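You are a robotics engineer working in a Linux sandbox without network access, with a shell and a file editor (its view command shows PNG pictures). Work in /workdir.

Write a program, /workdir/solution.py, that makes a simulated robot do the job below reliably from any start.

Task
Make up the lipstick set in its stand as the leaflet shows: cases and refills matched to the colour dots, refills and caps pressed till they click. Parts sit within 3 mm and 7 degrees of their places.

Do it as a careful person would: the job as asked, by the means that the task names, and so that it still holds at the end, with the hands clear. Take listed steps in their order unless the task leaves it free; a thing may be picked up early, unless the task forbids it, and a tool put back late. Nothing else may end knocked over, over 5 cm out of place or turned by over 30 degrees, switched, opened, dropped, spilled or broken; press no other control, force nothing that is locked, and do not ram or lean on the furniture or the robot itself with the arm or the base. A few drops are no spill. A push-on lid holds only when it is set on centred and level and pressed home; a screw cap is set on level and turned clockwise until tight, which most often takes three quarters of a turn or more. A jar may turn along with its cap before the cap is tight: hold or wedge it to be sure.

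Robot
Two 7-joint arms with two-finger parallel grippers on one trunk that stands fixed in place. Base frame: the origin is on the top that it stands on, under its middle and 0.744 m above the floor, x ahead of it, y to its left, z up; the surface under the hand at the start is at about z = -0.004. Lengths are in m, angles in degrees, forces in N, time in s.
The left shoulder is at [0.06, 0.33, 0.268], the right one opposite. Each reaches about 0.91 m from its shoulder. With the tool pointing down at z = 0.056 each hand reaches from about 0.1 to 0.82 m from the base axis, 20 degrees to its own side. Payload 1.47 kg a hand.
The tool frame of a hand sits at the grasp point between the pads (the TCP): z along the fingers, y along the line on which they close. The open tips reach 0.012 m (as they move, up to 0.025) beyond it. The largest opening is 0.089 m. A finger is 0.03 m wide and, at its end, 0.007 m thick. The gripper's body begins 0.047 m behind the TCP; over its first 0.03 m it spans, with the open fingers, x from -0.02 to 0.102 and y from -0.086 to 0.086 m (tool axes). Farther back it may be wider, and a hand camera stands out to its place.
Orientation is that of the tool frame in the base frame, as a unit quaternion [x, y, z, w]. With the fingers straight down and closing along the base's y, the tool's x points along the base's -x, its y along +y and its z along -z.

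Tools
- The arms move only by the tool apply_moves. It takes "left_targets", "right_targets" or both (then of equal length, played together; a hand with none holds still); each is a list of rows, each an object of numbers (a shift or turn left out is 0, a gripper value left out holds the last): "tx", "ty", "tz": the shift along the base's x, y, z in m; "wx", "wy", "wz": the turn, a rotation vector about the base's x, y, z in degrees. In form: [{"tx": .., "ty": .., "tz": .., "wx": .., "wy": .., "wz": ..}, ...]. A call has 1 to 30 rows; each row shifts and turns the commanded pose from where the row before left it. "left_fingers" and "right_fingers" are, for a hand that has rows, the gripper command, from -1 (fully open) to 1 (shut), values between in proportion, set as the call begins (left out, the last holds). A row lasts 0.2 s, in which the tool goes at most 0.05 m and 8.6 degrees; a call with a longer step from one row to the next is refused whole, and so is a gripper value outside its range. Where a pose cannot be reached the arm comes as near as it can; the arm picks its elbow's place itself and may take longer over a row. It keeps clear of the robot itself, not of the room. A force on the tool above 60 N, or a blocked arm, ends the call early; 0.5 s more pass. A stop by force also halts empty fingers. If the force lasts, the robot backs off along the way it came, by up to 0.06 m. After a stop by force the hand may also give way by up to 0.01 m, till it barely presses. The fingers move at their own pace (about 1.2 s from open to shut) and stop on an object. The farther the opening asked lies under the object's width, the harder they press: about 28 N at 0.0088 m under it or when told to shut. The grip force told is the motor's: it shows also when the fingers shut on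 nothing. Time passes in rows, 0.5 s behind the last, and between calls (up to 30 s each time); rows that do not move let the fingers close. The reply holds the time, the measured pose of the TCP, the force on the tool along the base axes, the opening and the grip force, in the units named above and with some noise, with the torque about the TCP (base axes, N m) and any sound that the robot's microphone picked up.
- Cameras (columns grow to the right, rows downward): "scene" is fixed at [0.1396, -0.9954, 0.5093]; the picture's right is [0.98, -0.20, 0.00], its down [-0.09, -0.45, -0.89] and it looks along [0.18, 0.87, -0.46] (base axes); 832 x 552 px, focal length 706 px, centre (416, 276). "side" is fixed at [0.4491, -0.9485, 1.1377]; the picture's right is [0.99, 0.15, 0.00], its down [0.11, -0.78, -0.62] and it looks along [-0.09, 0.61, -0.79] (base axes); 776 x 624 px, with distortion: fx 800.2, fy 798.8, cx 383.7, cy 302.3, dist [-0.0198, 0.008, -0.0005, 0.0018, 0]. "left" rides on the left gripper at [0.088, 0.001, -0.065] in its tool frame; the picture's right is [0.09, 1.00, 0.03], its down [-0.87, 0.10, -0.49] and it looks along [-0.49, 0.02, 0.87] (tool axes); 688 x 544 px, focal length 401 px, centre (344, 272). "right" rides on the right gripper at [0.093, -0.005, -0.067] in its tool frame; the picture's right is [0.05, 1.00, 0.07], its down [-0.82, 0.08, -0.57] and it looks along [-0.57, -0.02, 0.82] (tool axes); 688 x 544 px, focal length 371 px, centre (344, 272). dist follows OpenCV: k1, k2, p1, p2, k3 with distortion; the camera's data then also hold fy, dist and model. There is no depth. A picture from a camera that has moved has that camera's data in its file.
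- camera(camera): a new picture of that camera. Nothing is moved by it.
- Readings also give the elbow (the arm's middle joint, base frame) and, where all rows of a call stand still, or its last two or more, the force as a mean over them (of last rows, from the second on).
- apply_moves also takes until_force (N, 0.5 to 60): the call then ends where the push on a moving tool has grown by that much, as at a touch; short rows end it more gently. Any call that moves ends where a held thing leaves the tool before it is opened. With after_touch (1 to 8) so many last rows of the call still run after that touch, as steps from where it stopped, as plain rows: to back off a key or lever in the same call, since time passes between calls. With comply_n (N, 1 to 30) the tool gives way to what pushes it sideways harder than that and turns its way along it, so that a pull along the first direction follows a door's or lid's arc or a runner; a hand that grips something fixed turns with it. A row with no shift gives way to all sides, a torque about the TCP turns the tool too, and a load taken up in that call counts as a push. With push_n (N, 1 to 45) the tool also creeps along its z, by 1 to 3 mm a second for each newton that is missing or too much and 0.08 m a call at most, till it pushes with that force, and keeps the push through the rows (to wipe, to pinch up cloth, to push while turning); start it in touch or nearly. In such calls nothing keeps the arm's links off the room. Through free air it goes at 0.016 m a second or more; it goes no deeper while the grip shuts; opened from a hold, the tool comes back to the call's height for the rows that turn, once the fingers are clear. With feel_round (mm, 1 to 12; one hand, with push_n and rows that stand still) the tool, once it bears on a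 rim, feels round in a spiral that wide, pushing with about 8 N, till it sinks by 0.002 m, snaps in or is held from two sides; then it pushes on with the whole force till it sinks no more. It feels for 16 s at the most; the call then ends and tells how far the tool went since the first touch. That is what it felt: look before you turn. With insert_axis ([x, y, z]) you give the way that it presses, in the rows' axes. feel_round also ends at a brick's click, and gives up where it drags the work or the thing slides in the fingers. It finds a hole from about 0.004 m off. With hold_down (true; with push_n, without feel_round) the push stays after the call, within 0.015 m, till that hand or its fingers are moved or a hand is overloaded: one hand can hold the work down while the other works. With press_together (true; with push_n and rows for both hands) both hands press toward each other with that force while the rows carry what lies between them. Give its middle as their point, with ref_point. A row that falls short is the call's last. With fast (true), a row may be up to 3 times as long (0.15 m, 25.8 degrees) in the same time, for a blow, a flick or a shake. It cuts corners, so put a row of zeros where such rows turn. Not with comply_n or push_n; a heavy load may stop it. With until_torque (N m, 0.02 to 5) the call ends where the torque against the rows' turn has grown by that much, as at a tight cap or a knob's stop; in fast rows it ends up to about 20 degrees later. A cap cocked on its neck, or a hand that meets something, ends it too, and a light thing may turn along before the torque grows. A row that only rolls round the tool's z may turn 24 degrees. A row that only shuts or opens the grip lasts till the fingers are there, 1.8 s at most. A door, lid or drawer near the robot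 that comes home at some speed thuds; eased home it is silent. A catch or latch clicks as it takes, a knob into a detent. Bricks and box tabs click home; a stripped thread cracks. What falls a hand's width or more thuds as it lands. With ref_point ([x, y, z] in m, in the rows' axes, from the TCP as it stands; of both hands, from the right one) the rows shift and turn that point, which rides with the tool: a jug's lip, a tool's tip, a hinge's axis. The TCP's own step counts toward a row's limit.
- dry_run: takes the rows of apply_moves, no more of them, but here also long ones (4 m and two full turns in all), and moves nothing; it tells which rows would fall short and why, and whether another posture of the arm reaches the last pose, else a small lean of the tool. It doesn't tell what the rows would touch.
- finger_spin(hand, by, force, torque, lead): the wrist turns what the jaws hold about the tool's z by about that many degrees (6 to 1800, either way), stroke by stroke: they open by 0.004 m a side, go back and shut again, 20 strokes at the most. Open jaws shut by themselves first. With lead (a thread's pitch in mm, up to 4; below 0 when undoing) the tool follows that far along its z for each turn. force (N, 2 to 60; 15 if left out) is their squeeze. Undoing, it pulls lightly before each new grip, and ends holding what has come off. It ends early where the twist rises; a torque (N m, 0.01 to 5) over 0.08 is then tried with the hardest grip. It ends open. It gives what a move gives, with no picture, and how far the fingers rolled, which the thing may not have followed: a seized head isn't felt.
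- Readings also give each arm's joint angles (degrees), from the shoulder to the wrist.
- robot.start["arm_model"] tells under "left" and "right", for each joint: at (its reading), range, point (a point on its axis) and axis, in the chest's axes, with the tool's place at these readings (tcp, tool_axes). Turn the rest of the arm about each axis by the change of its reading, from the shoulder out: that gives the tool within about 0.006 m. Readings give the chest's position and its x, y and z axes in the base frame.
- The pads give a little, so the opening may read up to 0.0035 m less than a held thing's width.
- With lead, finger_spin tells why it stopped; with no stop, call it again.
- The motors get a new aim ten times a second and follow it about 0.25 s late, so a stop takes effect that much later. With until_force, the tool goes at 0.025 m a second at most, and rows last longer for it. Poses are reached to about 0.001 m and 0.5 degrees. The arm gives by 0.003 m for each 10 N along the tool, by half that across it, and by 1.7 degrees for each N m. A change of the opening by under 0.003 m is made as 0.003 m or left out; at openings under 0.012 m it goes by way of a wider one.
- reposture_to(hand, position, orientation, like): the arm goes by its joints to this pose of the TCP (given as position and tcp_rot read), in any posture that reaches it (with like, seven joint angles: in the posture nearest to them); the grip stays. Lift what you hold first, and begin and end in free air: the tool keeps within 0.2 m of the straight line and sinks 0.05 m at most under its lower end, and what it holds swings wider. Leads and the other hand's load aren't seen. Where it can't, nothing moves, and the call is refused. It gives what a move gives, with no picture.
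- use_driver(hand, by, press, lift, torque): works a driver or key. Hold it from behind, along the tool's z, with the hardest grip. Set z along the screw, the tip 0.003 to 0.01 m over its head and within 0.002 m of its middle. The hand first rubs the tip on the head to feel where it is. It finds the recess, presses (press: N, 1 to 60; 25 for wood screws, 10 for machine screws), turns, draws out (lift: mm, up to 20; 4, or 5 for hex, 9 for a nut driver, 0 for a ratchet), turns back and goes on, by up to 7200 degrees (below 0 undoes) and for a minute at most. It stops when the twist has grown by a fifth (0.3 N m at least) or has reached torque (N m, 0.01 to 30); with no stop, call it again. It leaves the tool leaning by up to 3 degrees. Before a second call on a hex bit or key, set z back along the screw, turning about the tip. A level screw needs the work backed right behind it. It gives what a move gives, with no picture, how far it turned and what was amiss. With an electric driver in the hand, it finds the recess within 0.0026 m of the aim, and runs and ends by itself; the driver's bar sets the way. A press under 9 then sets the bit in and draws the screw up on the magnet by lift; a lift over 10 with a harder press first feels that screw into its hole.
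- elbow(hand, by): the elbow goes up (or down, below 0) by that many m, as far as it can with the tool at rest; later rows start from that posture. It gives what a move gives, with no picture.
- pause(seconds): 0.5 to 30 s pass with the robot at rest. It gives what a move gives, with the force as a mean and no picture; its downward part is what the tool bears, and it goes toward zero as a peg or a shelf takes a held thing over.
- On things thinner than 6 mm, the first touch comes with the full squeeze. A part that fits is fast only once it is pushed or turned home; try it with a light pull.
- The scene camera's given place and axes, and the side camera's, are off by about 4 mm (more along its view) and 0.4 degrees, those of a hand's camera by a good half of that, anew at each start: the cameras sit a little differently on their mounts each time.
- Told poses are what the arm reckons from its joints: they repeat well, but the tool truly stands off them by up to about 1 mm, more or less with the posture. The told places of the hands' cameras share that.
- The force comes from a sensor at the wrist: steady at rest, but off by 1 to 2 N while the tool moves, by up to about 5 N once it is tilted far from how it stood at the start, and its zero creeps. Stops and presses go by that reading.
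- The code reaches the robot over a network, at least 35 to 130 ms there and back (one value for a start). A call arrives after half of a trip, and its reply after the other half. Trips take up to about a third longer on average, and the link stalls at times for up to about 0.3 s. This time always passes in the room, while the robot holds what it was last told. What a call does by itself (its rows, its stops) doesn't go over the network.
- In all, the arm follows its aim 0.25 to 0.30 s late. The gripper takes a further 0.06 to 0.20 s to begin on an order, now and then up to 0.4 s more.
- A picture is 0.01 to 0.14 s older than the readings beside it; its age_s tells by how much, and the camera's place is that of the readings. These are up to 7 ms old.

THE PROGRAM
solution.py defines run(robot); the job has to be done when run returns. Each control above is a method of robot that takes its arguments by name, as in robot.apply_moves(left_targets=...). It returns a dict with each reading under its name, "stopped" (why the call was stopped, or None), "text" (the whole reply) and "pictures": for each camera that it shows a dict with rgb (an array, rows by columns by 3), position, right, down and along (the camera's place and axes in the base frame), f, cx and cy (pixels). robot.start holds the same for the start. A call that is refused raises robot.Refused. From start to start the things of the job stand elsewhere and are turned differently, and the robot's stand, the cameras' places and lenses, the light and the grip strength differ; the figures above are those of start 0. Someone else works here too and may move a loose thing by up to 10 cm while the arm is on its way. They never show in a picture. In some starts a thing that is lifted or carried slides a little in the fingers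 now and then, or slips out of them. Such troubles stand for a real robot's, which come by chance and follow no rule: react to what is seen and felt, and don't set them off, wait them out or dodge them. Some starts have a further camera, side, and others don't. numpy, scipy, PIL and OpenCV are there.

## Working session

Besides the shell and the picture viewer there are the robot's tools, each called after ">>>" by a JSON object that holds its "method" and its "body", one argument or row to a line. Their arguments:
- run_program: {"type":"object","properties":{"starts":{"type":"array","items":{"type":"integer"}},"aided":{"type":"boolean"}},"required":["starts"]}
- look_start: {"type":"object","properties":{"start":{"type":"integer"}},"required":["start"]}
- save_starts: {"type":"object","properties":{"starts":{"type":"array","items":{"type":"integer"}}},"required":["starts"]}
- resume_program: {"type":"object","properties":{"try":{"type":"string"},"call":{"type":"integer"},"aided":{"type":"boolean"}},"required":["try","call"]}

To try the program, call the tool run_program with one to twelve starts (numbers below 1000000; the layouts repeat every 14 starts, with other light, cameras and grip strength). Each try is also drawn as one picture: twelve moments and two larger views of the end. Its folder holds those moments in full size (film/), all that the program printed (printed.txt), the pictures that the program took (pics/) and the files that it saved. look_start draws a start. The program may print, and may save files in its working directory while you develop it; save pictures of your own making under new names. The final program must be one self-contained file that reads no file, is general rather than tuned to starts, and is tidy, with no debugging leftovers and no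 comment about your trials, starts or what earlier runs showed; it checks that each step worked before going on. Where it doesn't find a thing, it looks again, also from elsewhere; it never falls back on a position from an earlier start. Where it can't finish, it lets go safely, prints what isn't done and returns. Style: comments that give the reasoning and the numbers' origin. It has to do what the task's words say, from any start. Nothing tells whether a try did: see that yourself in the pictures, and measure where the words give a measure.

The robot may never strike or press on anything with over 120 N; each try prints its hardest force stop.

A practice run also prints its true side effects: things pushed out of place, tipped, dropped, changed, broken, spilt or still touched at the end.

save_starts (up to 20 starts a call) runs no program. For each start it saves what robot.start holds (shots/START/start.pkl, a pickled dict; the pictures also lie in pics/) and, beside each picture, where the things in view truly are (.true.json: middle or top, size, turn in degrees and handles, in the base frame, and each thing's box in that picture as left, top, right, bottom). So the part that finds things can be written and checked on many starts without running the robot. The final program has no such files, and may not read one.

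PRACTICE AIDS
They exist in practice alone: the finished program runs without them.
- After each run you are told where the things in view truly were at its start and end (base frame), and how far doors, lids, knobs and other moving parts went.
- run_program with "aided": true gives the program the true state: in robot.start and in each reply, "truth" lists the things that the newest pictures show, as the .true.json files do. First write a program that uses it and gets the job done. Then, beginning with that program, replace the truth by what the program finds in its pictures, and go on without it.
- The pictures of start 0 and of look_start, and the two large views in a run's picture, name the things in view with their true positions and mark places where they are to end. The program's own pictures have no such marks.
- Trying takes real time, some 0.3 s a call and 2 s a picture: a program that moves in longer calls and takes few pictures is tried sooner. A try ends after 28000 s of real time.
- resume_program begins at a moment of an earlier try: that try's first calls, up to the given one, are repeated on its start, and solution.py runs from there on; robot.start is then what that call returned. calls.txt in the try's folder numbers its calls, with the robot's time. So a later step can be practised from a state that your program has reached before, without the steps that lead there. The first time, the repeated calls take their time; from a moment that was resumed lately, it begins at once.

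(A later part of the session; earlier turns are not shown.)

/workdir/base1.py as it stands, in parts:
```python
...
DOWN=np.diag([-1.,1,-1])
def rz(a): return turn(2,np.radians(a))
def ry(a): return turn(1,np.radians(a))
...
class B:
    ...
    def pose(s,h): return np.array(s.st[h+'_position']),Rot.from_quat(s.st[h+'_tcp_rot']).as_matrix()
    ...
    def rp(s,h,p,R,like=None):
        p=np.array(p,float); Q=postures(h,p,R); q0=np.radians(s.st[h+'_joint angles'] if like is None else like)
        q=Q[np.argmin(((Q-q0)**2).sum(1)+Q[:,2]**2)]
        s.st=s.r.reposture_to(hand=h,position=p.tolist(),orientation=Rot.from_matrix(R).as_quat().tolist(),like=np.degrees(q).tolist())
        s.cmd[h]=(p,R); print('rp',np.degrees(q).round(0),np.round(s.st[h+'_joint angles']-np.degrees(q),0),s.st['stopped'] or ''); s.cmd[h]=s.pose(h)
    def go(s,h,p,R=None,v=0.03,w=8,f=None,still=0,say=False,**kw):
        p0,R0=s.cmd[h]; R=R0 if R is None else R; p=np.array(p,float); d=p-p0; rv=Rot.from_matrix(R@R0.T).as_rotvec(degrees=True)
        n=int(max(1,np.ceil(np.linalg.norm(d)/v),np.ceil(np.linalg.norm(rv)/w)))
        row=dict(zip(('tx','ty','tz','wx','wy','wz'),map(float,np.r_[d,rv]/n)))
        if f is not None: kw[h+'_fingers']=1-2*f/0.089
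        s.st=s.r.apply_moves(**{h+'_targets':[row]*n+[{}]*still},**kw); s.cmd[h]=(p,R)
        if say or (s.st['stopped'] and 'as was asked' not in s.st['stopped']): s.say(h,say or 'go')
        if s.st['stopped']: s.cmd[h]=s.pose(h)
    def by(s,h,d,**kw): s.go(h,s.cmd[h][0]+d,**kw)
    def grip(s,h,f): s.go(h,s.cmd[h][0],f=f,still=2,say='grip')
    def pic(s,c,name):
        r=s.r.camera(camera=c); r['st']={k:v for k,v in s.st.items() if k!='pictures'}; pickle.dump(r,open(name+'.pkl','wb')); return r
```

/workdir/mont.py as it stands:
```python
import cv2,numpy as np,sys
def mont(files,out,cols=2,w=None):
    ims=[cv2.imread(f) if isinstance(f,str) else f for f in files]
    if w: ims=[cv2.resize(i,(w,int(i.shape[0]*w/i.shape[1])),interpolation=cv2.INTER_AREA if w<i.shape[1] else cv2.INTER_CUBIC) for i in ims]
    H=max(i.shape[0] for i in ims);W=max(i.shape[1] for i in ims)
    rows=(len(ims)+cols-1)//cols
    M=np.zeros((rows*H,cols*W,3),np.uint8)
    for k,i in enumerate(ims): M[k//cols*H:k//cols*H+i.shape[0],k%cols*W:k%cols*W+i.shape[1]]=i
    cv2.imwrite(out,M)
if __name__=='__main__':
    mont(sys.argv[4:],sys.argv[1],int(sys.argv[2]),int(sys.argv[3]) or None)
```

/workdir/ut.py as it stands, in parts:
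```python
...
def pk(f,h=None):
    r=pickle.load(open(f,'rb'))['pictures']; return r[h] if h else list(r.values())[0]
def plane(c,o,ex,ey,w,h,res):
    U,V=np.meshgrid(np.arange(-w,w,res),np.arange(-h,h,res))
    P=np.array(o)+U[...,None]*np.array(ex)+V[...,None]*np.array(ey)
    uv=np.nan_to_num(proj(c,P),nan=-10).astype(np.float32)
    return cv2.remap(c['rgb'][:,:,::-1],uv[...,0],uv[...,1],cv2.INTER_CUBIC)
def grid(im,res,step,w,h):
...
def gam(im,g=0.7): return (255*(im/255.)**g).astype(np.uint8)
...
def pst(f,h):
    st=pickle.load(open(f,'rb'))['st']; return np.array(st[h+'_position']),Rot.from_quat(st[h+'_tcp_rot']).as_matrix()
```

>>> {"method": "resume_program", "body": {
  "try": "008_start3",
  "call": 180
}}

```text
start 3: the program ran to its end; ended at 229 s after 23 calls; force stops 0; side effects: lip cap is still touched; lip refill pink does not stay where it was left; picture: runs/009_start3/film.png
truly, at the start (base frame, m): lipstick case middle [0.313, 0.546, 0.011], turned 172.0 degrees; lipstick case middle [0.392, 0.582, 0.011], turned 121.0 degrees; lipstick case middle [0.417, 0.424, 0.011], turned -98.0 degrees; lipstick case middle [0.221, 0.389, 0.011], turned -97.0 degrees; lip brush middle [0.309, -0.144, 0.041], turned -23.0 degrees; lipstick refill middle [0.21, -0.017, -0.002], turned 179.0 degrees; clear lipstick cap middle [0.522, 0.517, 0.002], turned -45.0 degrees; lipstick refill middle [0.434, -0.058, -0.002], turned 6.0 degrees; clear lipstick cap middle [0.356, 0.336, 0.002], turned -102.0 degrees; lipstick refill middle [0.33, -0.225, -0.002], turned 100.0 degrees; clear lipstick cap middle [0.443, 0.639, 0.002], turned -127.0 degrees; lipstick refill middle [0.146, 0.164, -0.002], turned 152.0 degrees;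 clear lipstick cap middle [0.22, 0.44, 0.002], turned 16.0 degrees; lipstick leaflet middle [0.581, 0.153, 0.124], turned -87.0 degrees; refill holder middle [0.293, -0.063, -0.001], turned -79.0 degrees; lipstick stand middle [0.269, 0.164, 0.003], turned -131.0 degrees
truly, at the end (base frame, m): lipstick case middle [0.313, 0.546, 0.011], turned 172.0 degrees; lipstick case middle [0.392, 0.582, 0.011], turned 121.0 degrees; lipstick case middle [0.281, 0.165, 0.044], turned -127.0 degrees; lipstick case middle [0.221, 0.389, 0.011], turned -97.0 degrees; lip brush middle [0.309, -0.144, 0.041], turned -23.0 degrees; lipstick refill middle [0.21, -0.017, -0.002], turned 179.0 degrees; clear lipstick cap middle [0.522, 0.517, 0.002], turned -45.0 degrees; lipstick refill middle [0.434, -0.058, -0.002], turned 6.0 degrees; clear lipstick cap middle [0.279, 0.165, 0.074], turned 53.0 degrees; lipstick refill middle [0.28, 0.164, 0.067], turned -123.0 degrees; clear lipstick cap middle [0.443, 0.639, 0.002], turned -127.0 degrees; lipstick refill middle [0.146, 0.164, -0.002], turned 152.0 degrees; clear lipstick cap middle [0.22, 0.44, 0.002], turned 16.0 degrees; lipstick stand middle [0.277, 0.169, 0.003], turned -130.0 degrees; refill holder middle [0.293, -0.063, -0.001], turned -79.0 degrees; lipstick leaflet middle [0.581, 0.153, 0.124], turned -87.0 degrees
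grip r [0.2811 0.1627 0.0745] err [-0.1 -0.2  0.1] 0.0 F [0.0, -0.3, 0.0] w 0.034 0.0 
up r [0.2788 0.1556 0.0929] err [ -2.3  -7.1 -21.6] 1.1 F [0.4, 0.0, 0.7] w 0.034 0.1 
grip r [0.278  0.1555 0.0933] err [-0.8 -0.1  0.4] 0.4 F [0.0, -0.3, 0.7] w 0.0213 27.4 
over r [0.2815 0.162  0.1047] err [ 0.  -1.  -0.3] 0.6 F [0.1, -0.1, -0.3] w 0.0213 28.5 
touch r [0.2816 0.1625 0.0996] err [ 0.1 -0.5 14.6] 0.5 F [0.1, -0.1, -0.1] w 0.0213 27.4 ["stopped in row 5 (right hand): the force on the tool changed by as much as was asked; the commanded pose now lies on the row's line, as far along as the tool got"]
step r [0.2814 0.1626 0.0988] err [-0.2  0.1  1.2] 0.2 F [0.2, -1.4, 2.8] w 0.0213 28.4 
step r [0.2819 0.1628 0.0984] err [0.3 0.3 2.8] 0.2 F [-0.2, -1.5, 5.1] w 0.0213 27.8 
step r [0.2819 0.1634 0.0983] err [0.3 0.9 4.7] 0.0 F [0.0, -1.7, 6.9] w 0.0213 28.0 
step r [0.282  0.1647 0.0982] err [0.4 2.2 6.6] 0.2 F [-0.4, -2.4, 10.4] w 0.0213 27.5 
step r [0.2824 0.1655 0.0979] err [0.8 3.  8.3] 0.2 F [-0.6, -1.9, 12.9] w 0.0213 27.7 
step r [0.2822 0.1654 0.0974] err [0.6 2.9 9.8] 0.1 F [-1.0, -3.0, 15.8] w 0.0213 27.5 
step r [0.2823 0.1661 0.0972] err [ 0.7  3.6 11.6] 0.3 F [-1.1, -2.8, 17.4] w 0.0213 28.0 
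step r [0.2825 0.1662 0.0969] err [ 0.9  3.7 13.3] 0.3 F [-1.6, -3.4, 20.4] w 0.0213 28.2 
step r [0.283  0.1675 0.0963] err [ 1.4  5.  14.7] 0.5 F [-1.5, -2.6, 22.9] w 0.0213 27.6 
step r [0.283  0.1676 0.0959] err [ 1.4  5.1 16.3] 0.5 F [-1.5, -3.2, 24.4] w 0.0213 28.2 
step r [0.2832 0.1683 0.0951] err [ 1.6  5.8 17.5] 0.6 F [-1.4, -3.3, 26.7] w 0.0213 28.2 
step r [0.2833 0.1685 0.0947] err [ 1.7  6.  19.1] 0.7 F [-1.4, -3.3, 28.2] w 0.0213 28.2 
step r [0.2836 0.169  0.0945] err [ 2.   6.5 20.9] 0.6 F [-2.1, -4.5, 31.4] w 0.0213 28.0 
step r [0.2836 0.1691 0.094 ] err [ 2.   6.6 22.4] 0.8 F [-2.5, -4.3, 32.7] w 0.0213 28.1 
step r [0.2836 0.1699 0.0928] err [ 2.   7.4 23.2] 0.9 F [-2.3, -4.3, 33.6] w 0.0213 28.6 
step r [0.2835 0.1705 0.0921] err [ 1.9  8.  24.5] 1.0 F [-2.2, -4.4, 35.6] w 0.0213 27.5 
[]
step r [0.284  0.1713 0.0924] err [ 2.4  8.8 26.8] 1.2 F [-2.2, -4.4, 38.4] w 0.0213 27.8 
up r [0.2808 0.1631 0.1159] err [-0.8  0.6  0.3] 0.0 F [0.1, -0.1, 0.0] w 0.0213 27.9
```

```bash
cd /workdir; cat kin0.py base1.py > solution.py; cat >> solution.py <<'E'
def run(robot):
    b=B(robot); h='right'; R=rz(-41)@DOWN
    b.cmd[h]=(np.array([0.2788,0.1578,0.0584]),b.pose(h)[1])
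    b.by(h,Z*0.018,say='unload');b.grip(h,0.034); b.by(h,Z*0.04,say='up');b.cmd[h]=b.pose(h)
    b.grip(h,0); b.go(h,[0.2795,0.159,0.105],R,say='over'); b.by(h,-Z*0.02,v=0.002,until_force=3,say='touch')
    for k in range(16):
        b.by(h,-Z*0.003,say='step')
        if 'heard' in b.st['text'] or b.st[h+'_contact_force'][2]>52: break
    print([k for k in b.st if 'hear' in k]); b.by(h,Z*0.07,say='up'); b.grip(h,0.05);b.pic(h,'a')
    b.rp(h,[0.30,0.165,0.085],rz(49)@ry(-40)@DOWN);b.pic(h,'b')
E
```

```text
(no output)
```

>>> {"method": "resume_program", "body": {
  "try": "008_start3",
  "call": 180
}}

```text
start 3: the program ran to its end; ended at 232 s after 24 calls; force stops 0; side effects: the hand isn't clear of lip refill pink; picture: runs/010_start3/film.png
truly, at the start (base frame, m): lipstick case middle [0.313, 0.546, 0.011], turned 172.0 degrees; lipstick case middle [0.392, 0.582, 0.011], turned 121.0 degrees; lipstick case middle [0.417, 0.424, 0.011], turned -98.0 degrees; lipstick case middle [0.221, 0.389, 0.011], turned -97.0 degrees; lip brush middle [0.309, -0.144, 0.041], turned -23.0 degrees; lipstick refill middle [0.21, -0.017, -0.002], turned 179.0 degrees; clear lipstick cap middle [0.522, 0.517, 0.002], turned -45.0 degrees; lipstick refill middle [0.434, -0.058, -0.002], turned 6.0 degrees; clear lipstick cap middle [0.356, 0.336, 0.002], turned -102.0 degrees; lipstick refill middle [0.33, -0.225, -0.002], turned 100.0 degrees; clear lipstick cap middle [0.443, 0.639, 0.002], turned -127.0 degrees; lipstick refill middle [0.146, 0.164, -0.002], turned 152.0 degrees; clear lipstick cap middle [0.22, 0.44, 0.002], turned 16.0 degrees; lipstick leaflet middle [0.581, 0.153, 0.124], turned -87.0 degrees; refill holder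 middle [0.293, -0.063, -0.001], turned -79.0 degrees; lipstick stand middle [0.269, 0.164, 0.003], turned -131.0 degrees
truly, at the end (base frame, m): lipstick case middle [0.313, 0.546, 0.011], turned 172.0 degrees; lipstick case middle [0.392, 0.582, 0.011], turned 121.0 degrees; lipstick case middle [0.281, 0.164, 0.02], turned -127.0 degrees; lipstick case middle [0.221, 0.389, 0.011], turned -97.0 degrees; lip brush middle [0.309, -0.144, 0.041], turned -23.0 degrees; lipstick refill middle [0.21, -0.017, -0.002], turned 179.0 degrees; clear lipstick cap middle [0.522, 0.517, 0.002], turned -45.0 degrees; lipstick refill middle [0.434, -0.058, -0.002], turned 6.0 degrees; clear lipstick cap middle [0.281, 0.164, 0.051], turned 53.0 degrees; lipstick refill middle [0.281, 0.164, 0.044], turned -123.0 degrees; clear lipstick cap middle [0.443, 0.639, 0.002], turned -127.0 degrees; lipstick refill middle [0.146, 0.164, -0.002], turned 152.0 degrees; clear lipstick cap middle [0.22, 0.44, 0.002], turned 16.0 degrees; lipstick stand middle [0.277, 0.17, 0.003], turned -130.0 degrees; refill holder middle [0.293, -0.063, -0.001], turned -79.0 degrees; lipstick leaflet middle [0.581, 0.153, 0.124], turned -87.0 degrees
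unload r [0.2792 0.1572 0.0743] err [ 0.4 -0.6 -2.1] 0.7 F [0.5, 0.8, 5.7] w 0.0213 28.0 
grip r [0.2793 0.1572 0.0744] err [ 0.5 -0.6 -2. ] 0.7 F [0.4, -0.2, 0.5] w 0.034 0.0 
up r [0.2786 0.1553 0.1104] err [-0.2 -2.5 -6. ] 1.2 F [0.1, -0.3, 0.0] w 0.034 0.2 
grip r [0.2784 0.1554 0.1109] err [-0.2  0.1  0.5] 0.1 F [0.2, -0.3, 0.1] w 0.0 21.9 
over r [0.2789 0.1593 0.1057] err [-0.6  0.3  0.7] 0.3 F [0.1, -0.3, 0.3] w 0.0 22.3 
touch r [0.2796 0.1597 0.0976] err [ 0.1  0.7 12.6] 0.3 F [0.0, -0.2, 0.7] w 0.0 22.1 ["stopped in row 7 (right hand): the force on the tool changed by as much as was asked; the commanded pose now lies on the row's line, as far along as the tool got"]
step r [0.2799 0.1604 0.0974] err [0.3 0.7 2.8] 0.2 F [-0.1, -0.6, 4.8] w 0.0 22.4 
step r [0.2803 0.1613 0.0974] err [0.7 1.6 5.8] 0.4 F [-0.1, -1.0, 8.8] w 0.0 21.5 
step r [0.281  0.1624 0.0972] err [1.4 2.7 8.6] 0.6 F [0.4, -1.1, 13.0] w 0.0 21.6 
step r [0.2814 0.1627 0.0971] err [ 1.8  3.  11.5] 0.8 F [-0.1, -1.7, 17.2] w 0.0 22.0 
step r [0.2821 0.164  0.0971] err [ 2.5  4.3 14.5] 0.9 F [-0.2, -1.9, 20.1] w 0.0 22.3 
step r [0.2828 0.1647 0.097 ] err [ 3.2  5.  17.4] 1.1 F [0.3, -2.2, 23.9] w 0.0 21.8 
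step r [0.2837 0.1651 0.0968] err [ 4.1  5.4 20.2] 1.2 F [-0.5, -4.1, 28.8] w 0.0 21.7 
step r [0.2838 0.1665 0.0971] err [ 4.2  6.8 23.5] 1.5 F [-0.5, -3.8, 32.6] w 0.0 21.6 
step r [0.2844 0.1678 0.0967] err [ 4.8  8.1 26.1] 1.8 F [-0.9, -4.4, 36.9] w 0.0 21.8 
step r [0.2849 0.1691 0.0969] err [ 5.3  9.4 29.3] 1.9 F [-1.3, -4.9, 40.8] w 0.0 22.1 
step r [0.285  0.1692 0.0968] err [ 5.4  9.5 32.2] 2.1 F [-2.3, -5.7, 45.2] w 0.0 21.9 
step r [0.2857 0.1712 0.0968] err [ 6.1 11.5 35.2] 2.3 F [-2.0, -4.8, 49.0] w 0.0 21.9 
step r [0.2859 0.1715 0.0968] err [ 6.3 11.8 38.2] 2.5 F [-2.0, -7.2, 54.3] w 0.0 21.5 
[]
up r [0.2788 0.1592 0.1286] err [-0.8 -0.5  0. ] 0.0 F [0.3, -0.2, 0.2] w 0.0 21.7 
grip r [0.2789 0.1592 0.1286] err [-0.7 -0.5  0. ] 0.0 F [0.4, -0.2, 0.1] w 0.05 0.1 
rp [  56.   19.    4.  125. -112.    9.  -60.] [-1.  0.  1.  0. -0.  0. -0.]
```

```bash
cd /workdir; grep -i -E "heard|snap|click" runs/00[78]*/printed.txt | cut -c1-200; python3 -c "
from ut import *
ims=[]
def side(f,o):
    c=pk(f); v=np.array(o)-c['position']; e=np.cross(v,[0,0,1]); e/=np.linalg.norm(e); print(v)
    ims.append(grid(gam(plane(c,o,e,[0,0,-1],0.02,0.04,0.00012)),0.00012,0.005,0.02,0.04))
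side('runs/010_start3/b.pkl',[0.281,0.164,0.04])
side('runs/006_start3/c1.pkl',pst('runs/006_start3/c1.pkl','left')[0]-[0,0,0.026])
side('runs/002_start0/case1.pkl',[0.288,0.032,0.0163])
side('runs/007_start3/k2.pkl',[0.277,0.155,0.04])
side('runs/007_start3/k3.pkl',[0.277,0.155,0.04])
mont(ims,'v/a.png',5)
for n in ('k3','k4','k5'): print(pickle.load(open('runs/007_start3/%s.pkl'%n,'rb'))['text'])
"
```

```text
runs/007_start3/printed.txt:step l [0.2774 0.1542 0.0687] err [ 1.7 -0.9  1.7] 0.5 F [-1.9, 2.2, 22.6] w 0.0125 27.4 ['heard: snap']
[ 0.0526  0.088  -0.0368]
[ 0.0879  0.0049 -0.0949]
[ 0.1556 -0.0005 -0.1127]
[ 0.07   -0.0556 -0.1528]
[ 0.0699 -0.0563 -0.1176]
taken
taken
taken
```

View /workdir/v/a.png

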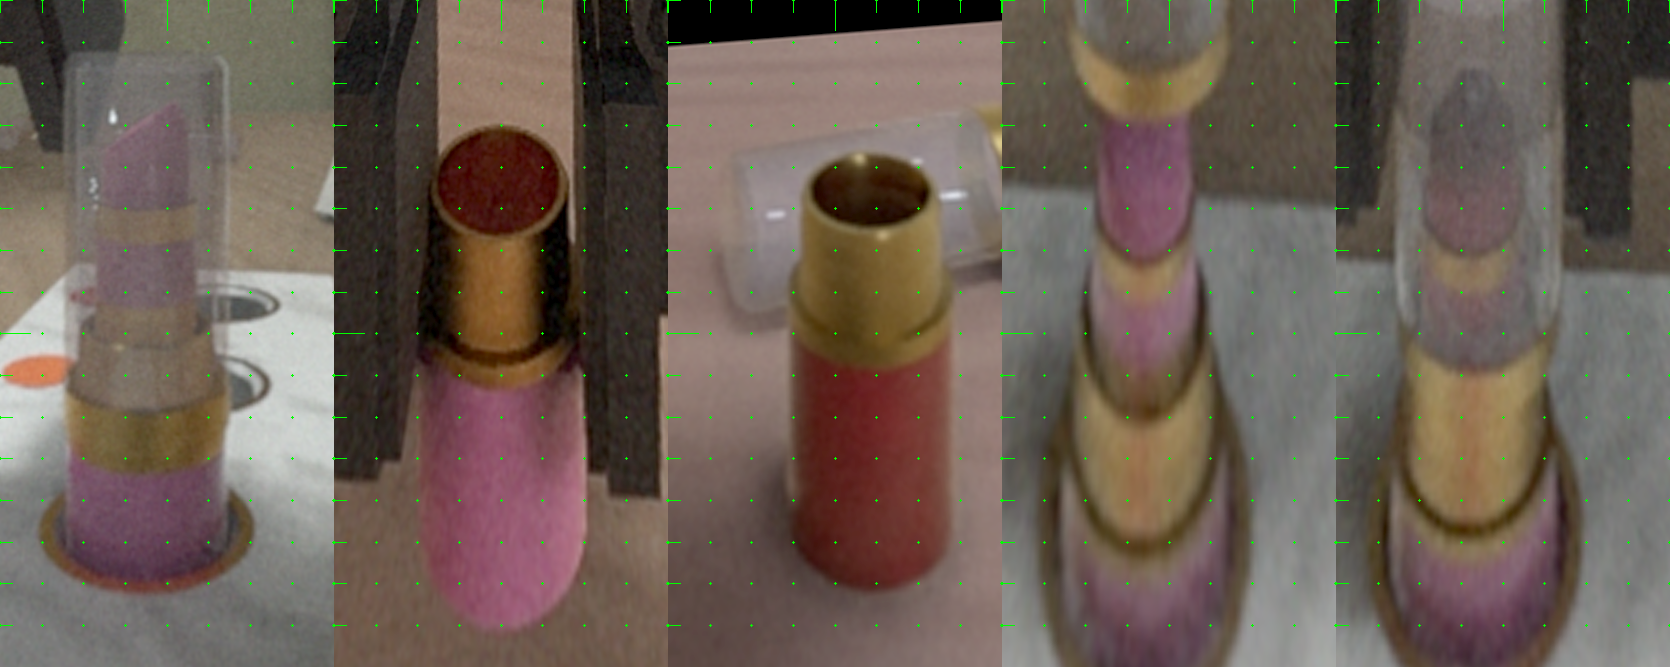

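```bash
cd /workdir; cat kin0.py base1.py > solution.py; cat >> solution.py <<'E'
def run(robot):
    b=B(robot); R=rz(-41)@DOWN
    h='right' if b.st['right_gripper_force']>10 else 'left'
    P=np.array([0.2775,0.155,0.094]) if h=='right' else np.array([0.2737,0.157,0.092])
    def tr():
        T=robot.camera(camera=h)['truth']; return [(t['name'][-4:],t['centre'][2],t['tilt']) for t in T if np.linalg.norm(np.array(t['centre'][:2])-P[:2])<0.005]
    b.go(h,P,R); b.by(h,-Z*0.03,v=0.002,until_force=1.5); p0=b.pose(h)[0]; print(p0,'heard' in b.st['text'],tr())
    for d in (1,2,3,4,6,8,10,12,15,18):
        b.go(h,p0-Z*d/1000,v=0.002,still=2,say='press%d'%d)
        b.go(h,p0+Z*0.005,v=0.004,say='pull'); T=tr(); print(T)
        if [t for t in T if t[0]=='case' and t[1]>0.0215]: break
E
sed -n 34,40p runs/006_start3/calls.txt
```

```text
34 36.0 s camera
35 37.8 s apply_moves
36 39.6 s reposture_to
37 40.6 s apply_moves
38 40.7 s camera
39 44.5 s apply_moves
40 44.6 s camera
```

>>> {"method": "resume_program", "body": {
  "try": "007_start3",
  "call": 82,
  "aided": true
}}

```text
start 3: the program ran to its end; ended at 136 s after 33 calls; force stops 0; side effects: lip cap is still touched; picture: runs/011_start3/film.png
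truly, at the start (base frame, m): lipstick case middle [0.313, 0.546, 0.011], turned 172.0 degrees; lipstick case middle [0.392, 0.582, 0.011], turned 121.0 degrees; lipstick case middle [0.417, 0.424, 0.011], turned -98.0 degrees; lipstick case middle [0.221, 0.389, 0.011], turned -97.0 degrees; lip brush middle [0.309, -0.144, 0.041], turned -23.0 degrees; lipstick refill middle [0.21, -0.017, -0.002], turned 179.0 degrees; clear lipstick cap middle [0.522, 0.517, 0.002], turned -45.0 degrees; lipstick refill middle [0.434, -0.058, -0.002], turned 6.0 degrees; clear lipstick cap middle [0.356, 0.336, 0.002], turned -102.0 degrees; lipstick refill middle [0.33, -0.225, -0.002], turned 100.0 degrees; clear lipstick cap middle [0.443, 0.639, 0.002], turned -127.0 degrees; lipstick refill middle [0.146, 0.164, -0.002], turned 152.0 degrees; clear lipstick cap middle [0.22, 0.44, 0.002], turned 16.0 degrees; lipstick leaflet middle [0.581, 0.153, 0.124], turned -87.0 degrees; refill holder middle [0.293, -0.063, -0.001], turned -79.0 degrees; lipstick stand middle [0.269, 0.164, 0.003], turned -131.0 degrees
truly, at the end (base frame, m): lipstick case middle [0.313, 0.546, 0.011], turned 172.0 degrees; lipstick case middle [0.392, 0.582, 0.011], turned 121.0 degrees; lipstick case middle [0.277, 0.155, 0.02], turned -135.0 degrees; lipstick case middle [0.221, 0.389, 0.011], turned -97.0 degrees; lip brush middle [0.309, -0.144, 0.041], turned -23.0 degrees; lipstick refill middle [0.21, -0.017, -0.002], turned 179.0 degrees; clear lipstick cap middle [0.522, 0.517, 0.002], turned -45.0 degrees; lipstick refill middle [0.434, -0.058, -0.002], turned 6.0 degrees; clear lipstick cap middle [0.277, 0.155, 0.057], turned 51.0 degrees; lipstick refill middle [0.277, 0.155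, 0.044], turned -130.0 degrees; clear lipstick cap middle [0.443, 0.639, 0.002], turned -127.0 degrees; lipstick refill middle [0.146, 0.164, -0.002], turned 152.0 degrees; clear lipstick cap middle [0.22, 0.44, 0.002], turned 16.0 degrees; lipstick stand middle [0.273, 0.162, 0.003], turned -131.0 degrees; refill holder middle [0.293, -0.063, -0.001], turned -79.0 degrees; lipstick leaflet middle [0.581, 0.153, 0.124], turned -87.0 degrees
[0.2776 0.1547 0.0786] False [('case', 0.02, 0), (' cap', 0.051, 1), ('fill', 0.044, 0)]
press1 r [0.2778 0.1548 0.0785] err [0.2 0.1 0.9] 0.0 F [0.2, -0.3, 2.9] w 0.0213 27.4 
pull r [0.2773 0.155  0.0836] err [-0.3  0.3 -0. ] 0.0 F [0.2, 0.1, 0.4] w 0.0213 27.8 
[('case', 0.02, 0), (' cap', 0.056, 1), ('fill', 0.044, 0)]
press2 r [0.2775 0.1554 0.0783] err [-0.1  0.7  1.7] 0.3 F [0.5, 0.3, 3.4] w 0.0213 27.8 
pull r [0.2773 0.1546 0.0831] err [-0.3 -0.1 -0.5] 0.0 F [0.1, -0.2, 0.0] w 0.0213 28.5 
[('case', 0.02, 0), (' cap', 0.055, 1), ('fill', 0.044, 0)]
press3 r [0.2774 0.156  0.0785] err [-0.2  1.3  2.9] 0.2 F [-0.5, -1.0, 5.5] w 0.0213 27.7 
pull r [0.277  0.1544 0.0833] err [-0.6 -0.3 -0.3] 0.0 F [-0.1, 0.3, 0.1] w 0.0213 28.3 
[('case', 0.02, 0), (' cap', 0.056, 1), ('fill', 0.044, 0)]
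press4 r [0.2782 0.1556 0.0782] err [0.6 0.9 3.6] 0.2 F [-0.5, -1.7, 7.5] w 0.0213 27.9 
pull r [0.2773 0.1547 0.0839] err [-0.3  0.   0.3] 0.0 F [0.1, 0.1, 0.2] w 0.0213 27.9 
[('case', 0.02, 0), (' cap', 0.056, 1), ('fill', 0.044, 0)]
press6 r [0.2778 0.1561 0.0783] err [0.2 1.4 5.7] 0.2 F [-0.7, -1.9, 10.7] w 0.0213 28.8 
pull r [0.2765 0.155  0.0839] err [-1.1  0.3  0.3] 0.0 F [0.2, -0.2, 0.3] w 0.0213 27.8 
[('case', 0.02, 0), (' cap', 0.056, 1), ('fill', 0.044, 0)]
press8 r [0.2784 0.157  0.0782] err [0.8 2.3 7.6] 0.2 F [-1.0, -2.3, 13.4] w 0.0213 27.4 
pull r [0.2773 0.1548 0.0843] err [-0.3  0.1  0.7] 0.0 F [0.1, 0.3, 0.4] w 0.0213 27.3 
[('case', 0.021, 1), (' cap', 0.057, 0), ('fill', 0.044, 1)]
press10 r [0.2786 0.158  0.078 ] err [1.  3.3 9.4] 0.4 F [-0.9, -2.5, 16.5] w 0.0213 27.9 
pull r [0.2771 0.1547 0.0839] err [-0.5  0.   0.3] 0.0 F [0.2, 0.1, 0.0] w 0.0213 27.4 
[('case', 0.02, 1), (' cap', 0.056, 0), ('fill', 0.044, 1)]
press12 r [0.2787 0.1582 0.0783] err [ 1.1  3.5 11.7] 0.5 F [-1.0, -2.5, 17.6] w 0.0213 28.3 
pull r [0.277  0.1545 0.0836] err [-0.6 -0.2 -0. ] 0.1 F [0.1, 0.1, 0.3] w 0.0213 28.2 
[('case', 0.021, 2), (' cap', 0.056, 0), ('fill', 0.044, 2)]
press15 r [0.2791 0.1596 0.0779] err [ 1.5  4.9 14.3] 0.6 F [-1.2, -2.7, 21.7] w 0.0213 27.8 
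pull r [0.2773 0.1544 0.0834] err [-0.3 -0.3 -0.2] 0.1 F [0.1, 0.2, 0.2] w 0.0213 27.6 
[('case', 0.021, 1), (' cap', 0.056, 0), ('fill', 0.044, 1)]
press18 r [0.2798 0.1606 0.0777] err [ 2.2  5.9 17.1] 0.8 F [-1.4, -2.9, 26.0] w 0.0213 28.3 
pull r [0.2767 0.1553 0.0837] err [-0.9  0.6  0.1] 0.1 F [0.2, -0.1, 0.2] w 0.0213 27.5 
[('case', 0.02, 0), (' cap', 0.057, 0), ('fill', 0.044, 0)]
```

>>> {"method": "resume_program", "body": {
  "try": "006_start3",
  "call": 37,
  "aided": true
}}

```text
start 3: the program ran to its end; ended at 72 s after 27 calls; force stops 0; side effects: lip refill pink is still touched; picture: runs/012_start3/film.png
truly, at the start (base frame, m): lipstick case middle [0.313, 0.546, 0.011], turned 172.0 degrees; lipstick case middle [0.392, 0.582, 0.011], turned 121.0 degrees; lipstick case middle [0.417, 0.424, 0.011], turned -98.0 degrees; lipstick case middle [0.221, 0.389, 0.011], turned -97.0 degrees; lip brush middle [0.309, -0.144, 0.041], turned -23.0 degrees; lipstick refill middle [0.21, -0.017, -0.002], turned 179.0 degrees; clear lipstick cap middle [0.522, 0.517, 0.002], turned -45.0 degrees; lipstick refill middle [0.434, -0.058, -0.002], turned 6.0 degrees; clear lipstick cap middle [0.356, 0.336, 0.002], turned -102.0 degrees; lipstick refill middle [0.33, -0.225, -0.002], turned 100.0 degrees; clear lipstick cap middle [0.443, 0.639, 0.002], turned -127.0 degrees; lipstick refill middle [0.146, 0.164, -0.002], turned 152.0 degrees; clear lipstick cap middle [0.22, 0.44, 0.002], turned 16.0 degrees; lipstick leaflet middle [0.581, 0.153, 0.124], turned -87.0 degrees; refill holder middle [0.293, -0.063, -0.001], turned -79.0 degrees; lipstick stand middle [0.269, 0.164, 0.003], turned -131.0 degrees
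truly, at the end (base frame, m): lipstick case middle [0.313, 0.546, 0.011], turned 172.0 degrees; lipstick case middle [0.392, 0.582, 0.011], turned 121.0 degrees; lipstick case middle [0.273, 0.158, 0.028], turned -131.0 degrees; lip brush middle [0.309, -0.144, 0.041], turned -23.0 degrees; lipstick refill middle [0.21, -0.017, -0.002], turned 179.0 degrees; clear lipstick cap middle [0.522, 0.517, 0.002], turned -45.0 degrees; lipstick refill middle [0.434, -0.058, -0.002], turned 6.0 degrees; clear lipstick cap middle [0.356, 0.336, 0.002], turned -102.0 degrees; lipstick refill middle [0.274, 0.157, 0.051], turned -131.0 degrees; clear lipstick cap middle [0.443, 0.639, 0.002], turned -127.0 degrees; lipstick refill middle [0.146, 0.164, -0.002], turned 152.0 degrees; clear lipstick cap middle [0.22, 0.44, 0.002], turned 16.0 degrees; lipstick stand middle [0.268, 0.165, 0.003], turned -131.0 degrees; refill holder middle [0.293, -0.063, -0.001], turned -79.0 degrees; lipstick leaflet middle [0.581, 0.153, 0.124], turned -87.0 degrees
[0.2736 0.1572 0.0716] False [('case', 0.02, 0), ('fill', 0.045, 0)]
press1 l [0.2738 0.1571 0.0716] err [ 0.2 -0.1  1. ] 0.0 F [-0.6, 0.3, 2.8] w 0.0125 27.9 
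pull l [0.2736 0.1575 0.0764] err [ 0.   0.3 -0.2] 0.0 F [-0.8, -0.1, -0.3] w 0.0125 28.1 
[('case', 0.02, 0), ('fill', 0.051, 0)]
press2 l [0.2743 0.1567 0.0712] err [ 0.7 -0.5  1.6] 0.0 F [-1.3, 1.0, 5.2] w 0.0125 28.1 
pull l [0.2732 0.1569 0.0757] err [-0.4 -0.3 -0.9] 0.0 F [-0.1, -0.1, 0.0] w 0.0125 28.0 
[('case', 0.02, 0), ('fill', 0.049, 0)]
press3 l [0.2748 0.1563 0.0713] err [ 1.2 -0.9  2.7] 0.1 F [-1.0, 1.4, 7.5] w 0.0125 28.3 
pull l [0.273  0.1574 0.0764] err [-0.6  0.2 -0.2] 0.1 F [-0.1, -0.3, -0.1] w 0.0125 28.0 
[('case', 0.02, 0), ('fill', 0.05, 0)]
press4 l [0.2747 0.1561 0.0713] err [ 1.1 -1.1  3.7] 0.3 F [-1.1, 1.6, 9.6] w 0.0125 27.7 
pull l [0.2742 0.1566 0.0762] err [ 0.6 -0.6 -0.4] 0.0 F [-0.2, -0.2, 0.0] w 0.0125 27.4 
[('case', 0.02, 0), ('fill', 0.05, 0)]
press6 l [0.275  0.1559 0.0712] err [ 1.4 -1.3  5.6] 0.2 F [-1.4, 1.6, 12.1] w 0.0125 27.7 
pull l [0.2733 0.1571 0.0765] err [-0.3 -0.1 -0.1] 0.1 F [-0.1, -0.2, -0.3] w 0.0125 27.6 
[('case', 0.02, 0), ('fill', 0.05, 0)]
press8 l [0.2767 0.1549 0.0711] err [ 3.1 -2.3  7.5] 0.5 F [-2.5, 1.5, 18.4] w 0.0125 27.5 
pull l [0.2732 0.1573 0.0761] err [-0.4  0.1 -0.5] 0.0 F [0.0, 0.4, -0.1] w 0.0125 28.2 
[('case', 0.02, 1), ('fill', 0.05, 2)]
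press10 l [0.2767 0.1546 0.0704] err [ 3.1 -2.6  8.8] 0.5 F [-3.0, 1.9, 21.3] w 0.0125 27.4 
pull l [0.2736 0.1569 0.0762] err [ 0.  -0.3 -0.4] 0.0 F [0.1, -0.1, -0.2] w 0.0125 28.3 
[('case', 0.02, 0), ('fill', 0.05, 4)]
press12 l [0.2772 0.1541 0.0691] err [ 3.6 -3.1  9.5] 0.7 F [-2.3, 2.4, 23.1] w 0.0125 28.1 ['heard: snap']
pull l [0.2732 0.1573 0.0769] err [-0.4  0.1  0.3] 0.1 F [0.0, -0.2, -0.3] w 0.0125 27.8 
[('case', 0.028, 4), ('fill', 0.051, 4)]
```

```bash
cd /workdir; cat kin0.py base1.py > solution.py; cat >> solution.py <<'E'
def run(robot):
    b=B(robot); R=rz(-41)@DOWN; h='left'
    P=np.array([0.2737,0.157,0.0716])
    def tr():
        T=robot.camera(camera=h)['truth']; return [(t['name'][-4:],t['centre'][2],t['tilt']) for t in T if np.linalg.norm(np.array(t['centre'][:2])-P[:2])<0.007]
    b.grip(h,0.02); b.go(h,P+Z*0.0095,R); b.grip(h,0); print(tr())
    b.grip(h,0.02); b.grip(h,0.012); b.grip(h,0.0115); b.grip(h,0.02); b.grip(h,0.0115); b.pic(h,'a')
    for k in range(12):
        b.by(h,np.array([-.0005,.00045,-0.002]),say='step')
        if b.st[h+'_contact_force'][2]>40: break
    print(tr()); b.pic(h,'b')
    b.go(h,P+Z*0.0095); b.grip(h,0.03); b.by(h,Z*0.1)
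E
```

```text
(no output)
```

>>> {"method": "resume_program", "body": {
  "try": "006_start3",
  "call": 39,
  "aided": true
}}

```text
start 3: the program ran to its end; ended at 71 s after 27 calls; force stops 0; side effects: none; picture: runs/013_start3/film.png
truly, at the start (base frame, m): lipstick case middle [0.313, 0.546, 0.011], turned 172.0 degrees; lipstick case middle [0.392, 0.582, 0.011], turned 121.0 degrees; lipstick case middle [0.417, 0.424, 0.011], turned -98.0 degrees; lipstick case middle [0.221, 0.389, 0.011], turned -97.0 degrees; lip brush middle [0.309, -0.144, 0.041], turned -23.0 degrees; lipstick refill middle [0.21, -0.017, -0.002], turned 179.0 degrees; clear lipstick cap middle [0.522, 0.517, 0.002], turned -45.0 degrees; lipstick refill middle [0.434, -0.058, -0.002], turned 6.0 degrees; clear lipstick cap middle [0.356, 0.336, 0.002], turned -102.0 degrees; lipstick refill middle [0.33, -0.225, -0.002], turned 100.0 degrees; clear lipstick cap middle [0.443, 0.639, 0.002], turned -127.0 degrees; lipstick refill middle [0.146, 0.164, -0.002], turned 152.0 degrees; clear lipstick cap middle [0.22, 0.44, 0.002], turned 16.0 degrees; lipstick leaflet middle [0.581, 0.153, 0.124], turned -87.0 degrees; refill holder middle [0.293, -0.063, -0.001], turned -79.0 degrees; lipstick stand middle [0.269, 0.164, 0.003], turned -131.0 degrees
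truly, at the end (base frame, m): lipstick case middle [0.313, 0.546, 0.011], turned 172.0 degrees; lipstick case middle [0.392, 0.582, 0.011], turned 121.0 degrees; lipstick case middle [0.274, 0.158, 0.02], turned -139.0 degrees; lip brush middle [0.309, -0.144, 0.041], turned -23.0 degrees; lipstick refill middle [0.21, -0.017, -0.002], turned 179.0 degrees; clear lipstick cap middle [0.522, 0.517, 0.002], turned -45.0 degrees; lipstick refill middle [0.434, -0.058, -0.002], turned 6.0 degrees; clear lipstick cap middle [0.356, 0.336, 0.002], turned -102.0 degrees; lipstick refill middle [0.274, 0.158, 0.045], turned -144.0 degrees; clear lipstick cap middle [0.443, 0.639, 0.002], turned -127.0 degrees; lipstick refill middle [0.146, 0.164, -0.002], turned 152.0 degrees; clear lipstick cap middle [0.22, 0.44, 0.002], turned 16.0 degrees; lipstick stand middle [0.27, 0.164, 0.003], turned -131.0 degrees; refill holder middle [0.293, -0.063, -0.001], turned -79.0 degrees; lipstick leaflet middle [0.581, 0.153, 0.124], turned -87.0 degrees
grip l [0.2738 0.1565 0.0715] err [ 0.  -0.1  0. ] 0.0 F [-0.1, 0.1, -0.1] w 0.0205 0.1 
grip l [0.2734 0.1571 0.0809] err [-0.3  0.1 -0.2] 0.4 F [0.2, 0.1, 0.5] w 0.0107 27.9 
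[('case', 0.02, 0), ('fill', 0.045, 0)]
grip l [0.2734 0.1571 0.0808] err [-0.3  0.1 -0.3] 0.4 F [-0.2, 0.1, 0.0] w 0.0195 0.0 
grip l [0.2734 0.1571 0.0808] err [-0.3  0.1 -0.3] 0.4 F [-0.1, 0.2, 0.0] w 0.0115 0.0 
grip l [0.2734 0.1571 0.0808] err [-0.3  0.1 -0.3] 0.4 F [-0.2, -0.1, -0.3] w 0.0115 0.0 
grip l [0.2734 0.1572 0.0808] err [-0.3  0.2 -0.3] 0.4 F [-0.2, 0.2, -0.1] w 0.0195 0.1 
grip l [0.2734 0.1572 0.0807] err [-0.3  0.2 -0.4] 0.4 F [-0.2, 0.0, -0.1] w 0.0115 0.0 
step l [0.2739 0.1577 0.0804] err [0.7 0.3 1.3] 0.5 F [0.0, 0.2, 3.1] w 0.0115 0.0 
step l [0.2741 0.1576 0.08  ] err [ 1.4 -0.3  2.9] 0.7 F [0.0, 0.3, 5.3] w 0.0115 0.8 
step l [0.2739 0.1575 0.0792] err [ 1.7 -0.9  4.1] 0.8 F [-0.1, 0.4, 8.4] w 0.012 0.6 
step l [0.274  0.1577 0.0783] err [ 2.3 -1.1  5.2] 1.0 F [0.8, 1.5, 12.2] w 0.012 0.6 
step l [0.2744 0.158  0.078 ] err [ 3.2 -1.3  6.9] 1.0 F [1.5, 2.2, 14.6] w 0.012 0.8 
step l [0.2701 0.1604 0.0687] err [-0.6  0.7 -0.4] 0.4 F [-0.1, 0.1, 0.1] w 0.012 4.8 
step l [0.2701 0.1612 0.0675] err [-0.1  1.   0.4] 0.4 F [0.0, -0.3, 2.3] w 0.0125 1.7 
step l [0.2702 0.1612 0.0654] err [0.5 0.6 0.3] 0.4 F [-0.1, 0.2, 1.8] w 0.012 1.8 
step l [0.2699 0.1613 0.065 ] err [0.7 0.2 1.9] 0.5 F [0.7, -0.4, 3.5] w 0.012 2.2 
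step l [0.2702 0.1609 0.0647] err [ 1.5 -0.6  3.6] 0.5 F [-0.7, 0.8, 10.1] w 0.012 1.9 
step l [0.2702 0.1607 0.0646] err [ 2.  -1.3  5.5] 0.7 F [-0.6, 1.4, 14.5] w 0.012 1.6 
step l [0.2705 0.1607 0.0645] err [ 2.8 -1.7  7.4] 0.8 F [-2.0, 1.1, 19.2] w 0.012 1.6 
[('case', 0.02, 1), ('fill', 0.045, 1)]
grip l [0.2733 0.1581 0.0808] err [-0.4  1.1 -0.3] 0.4 F [-0.1, 0.1, -0.1] w 0.03 0.0
```

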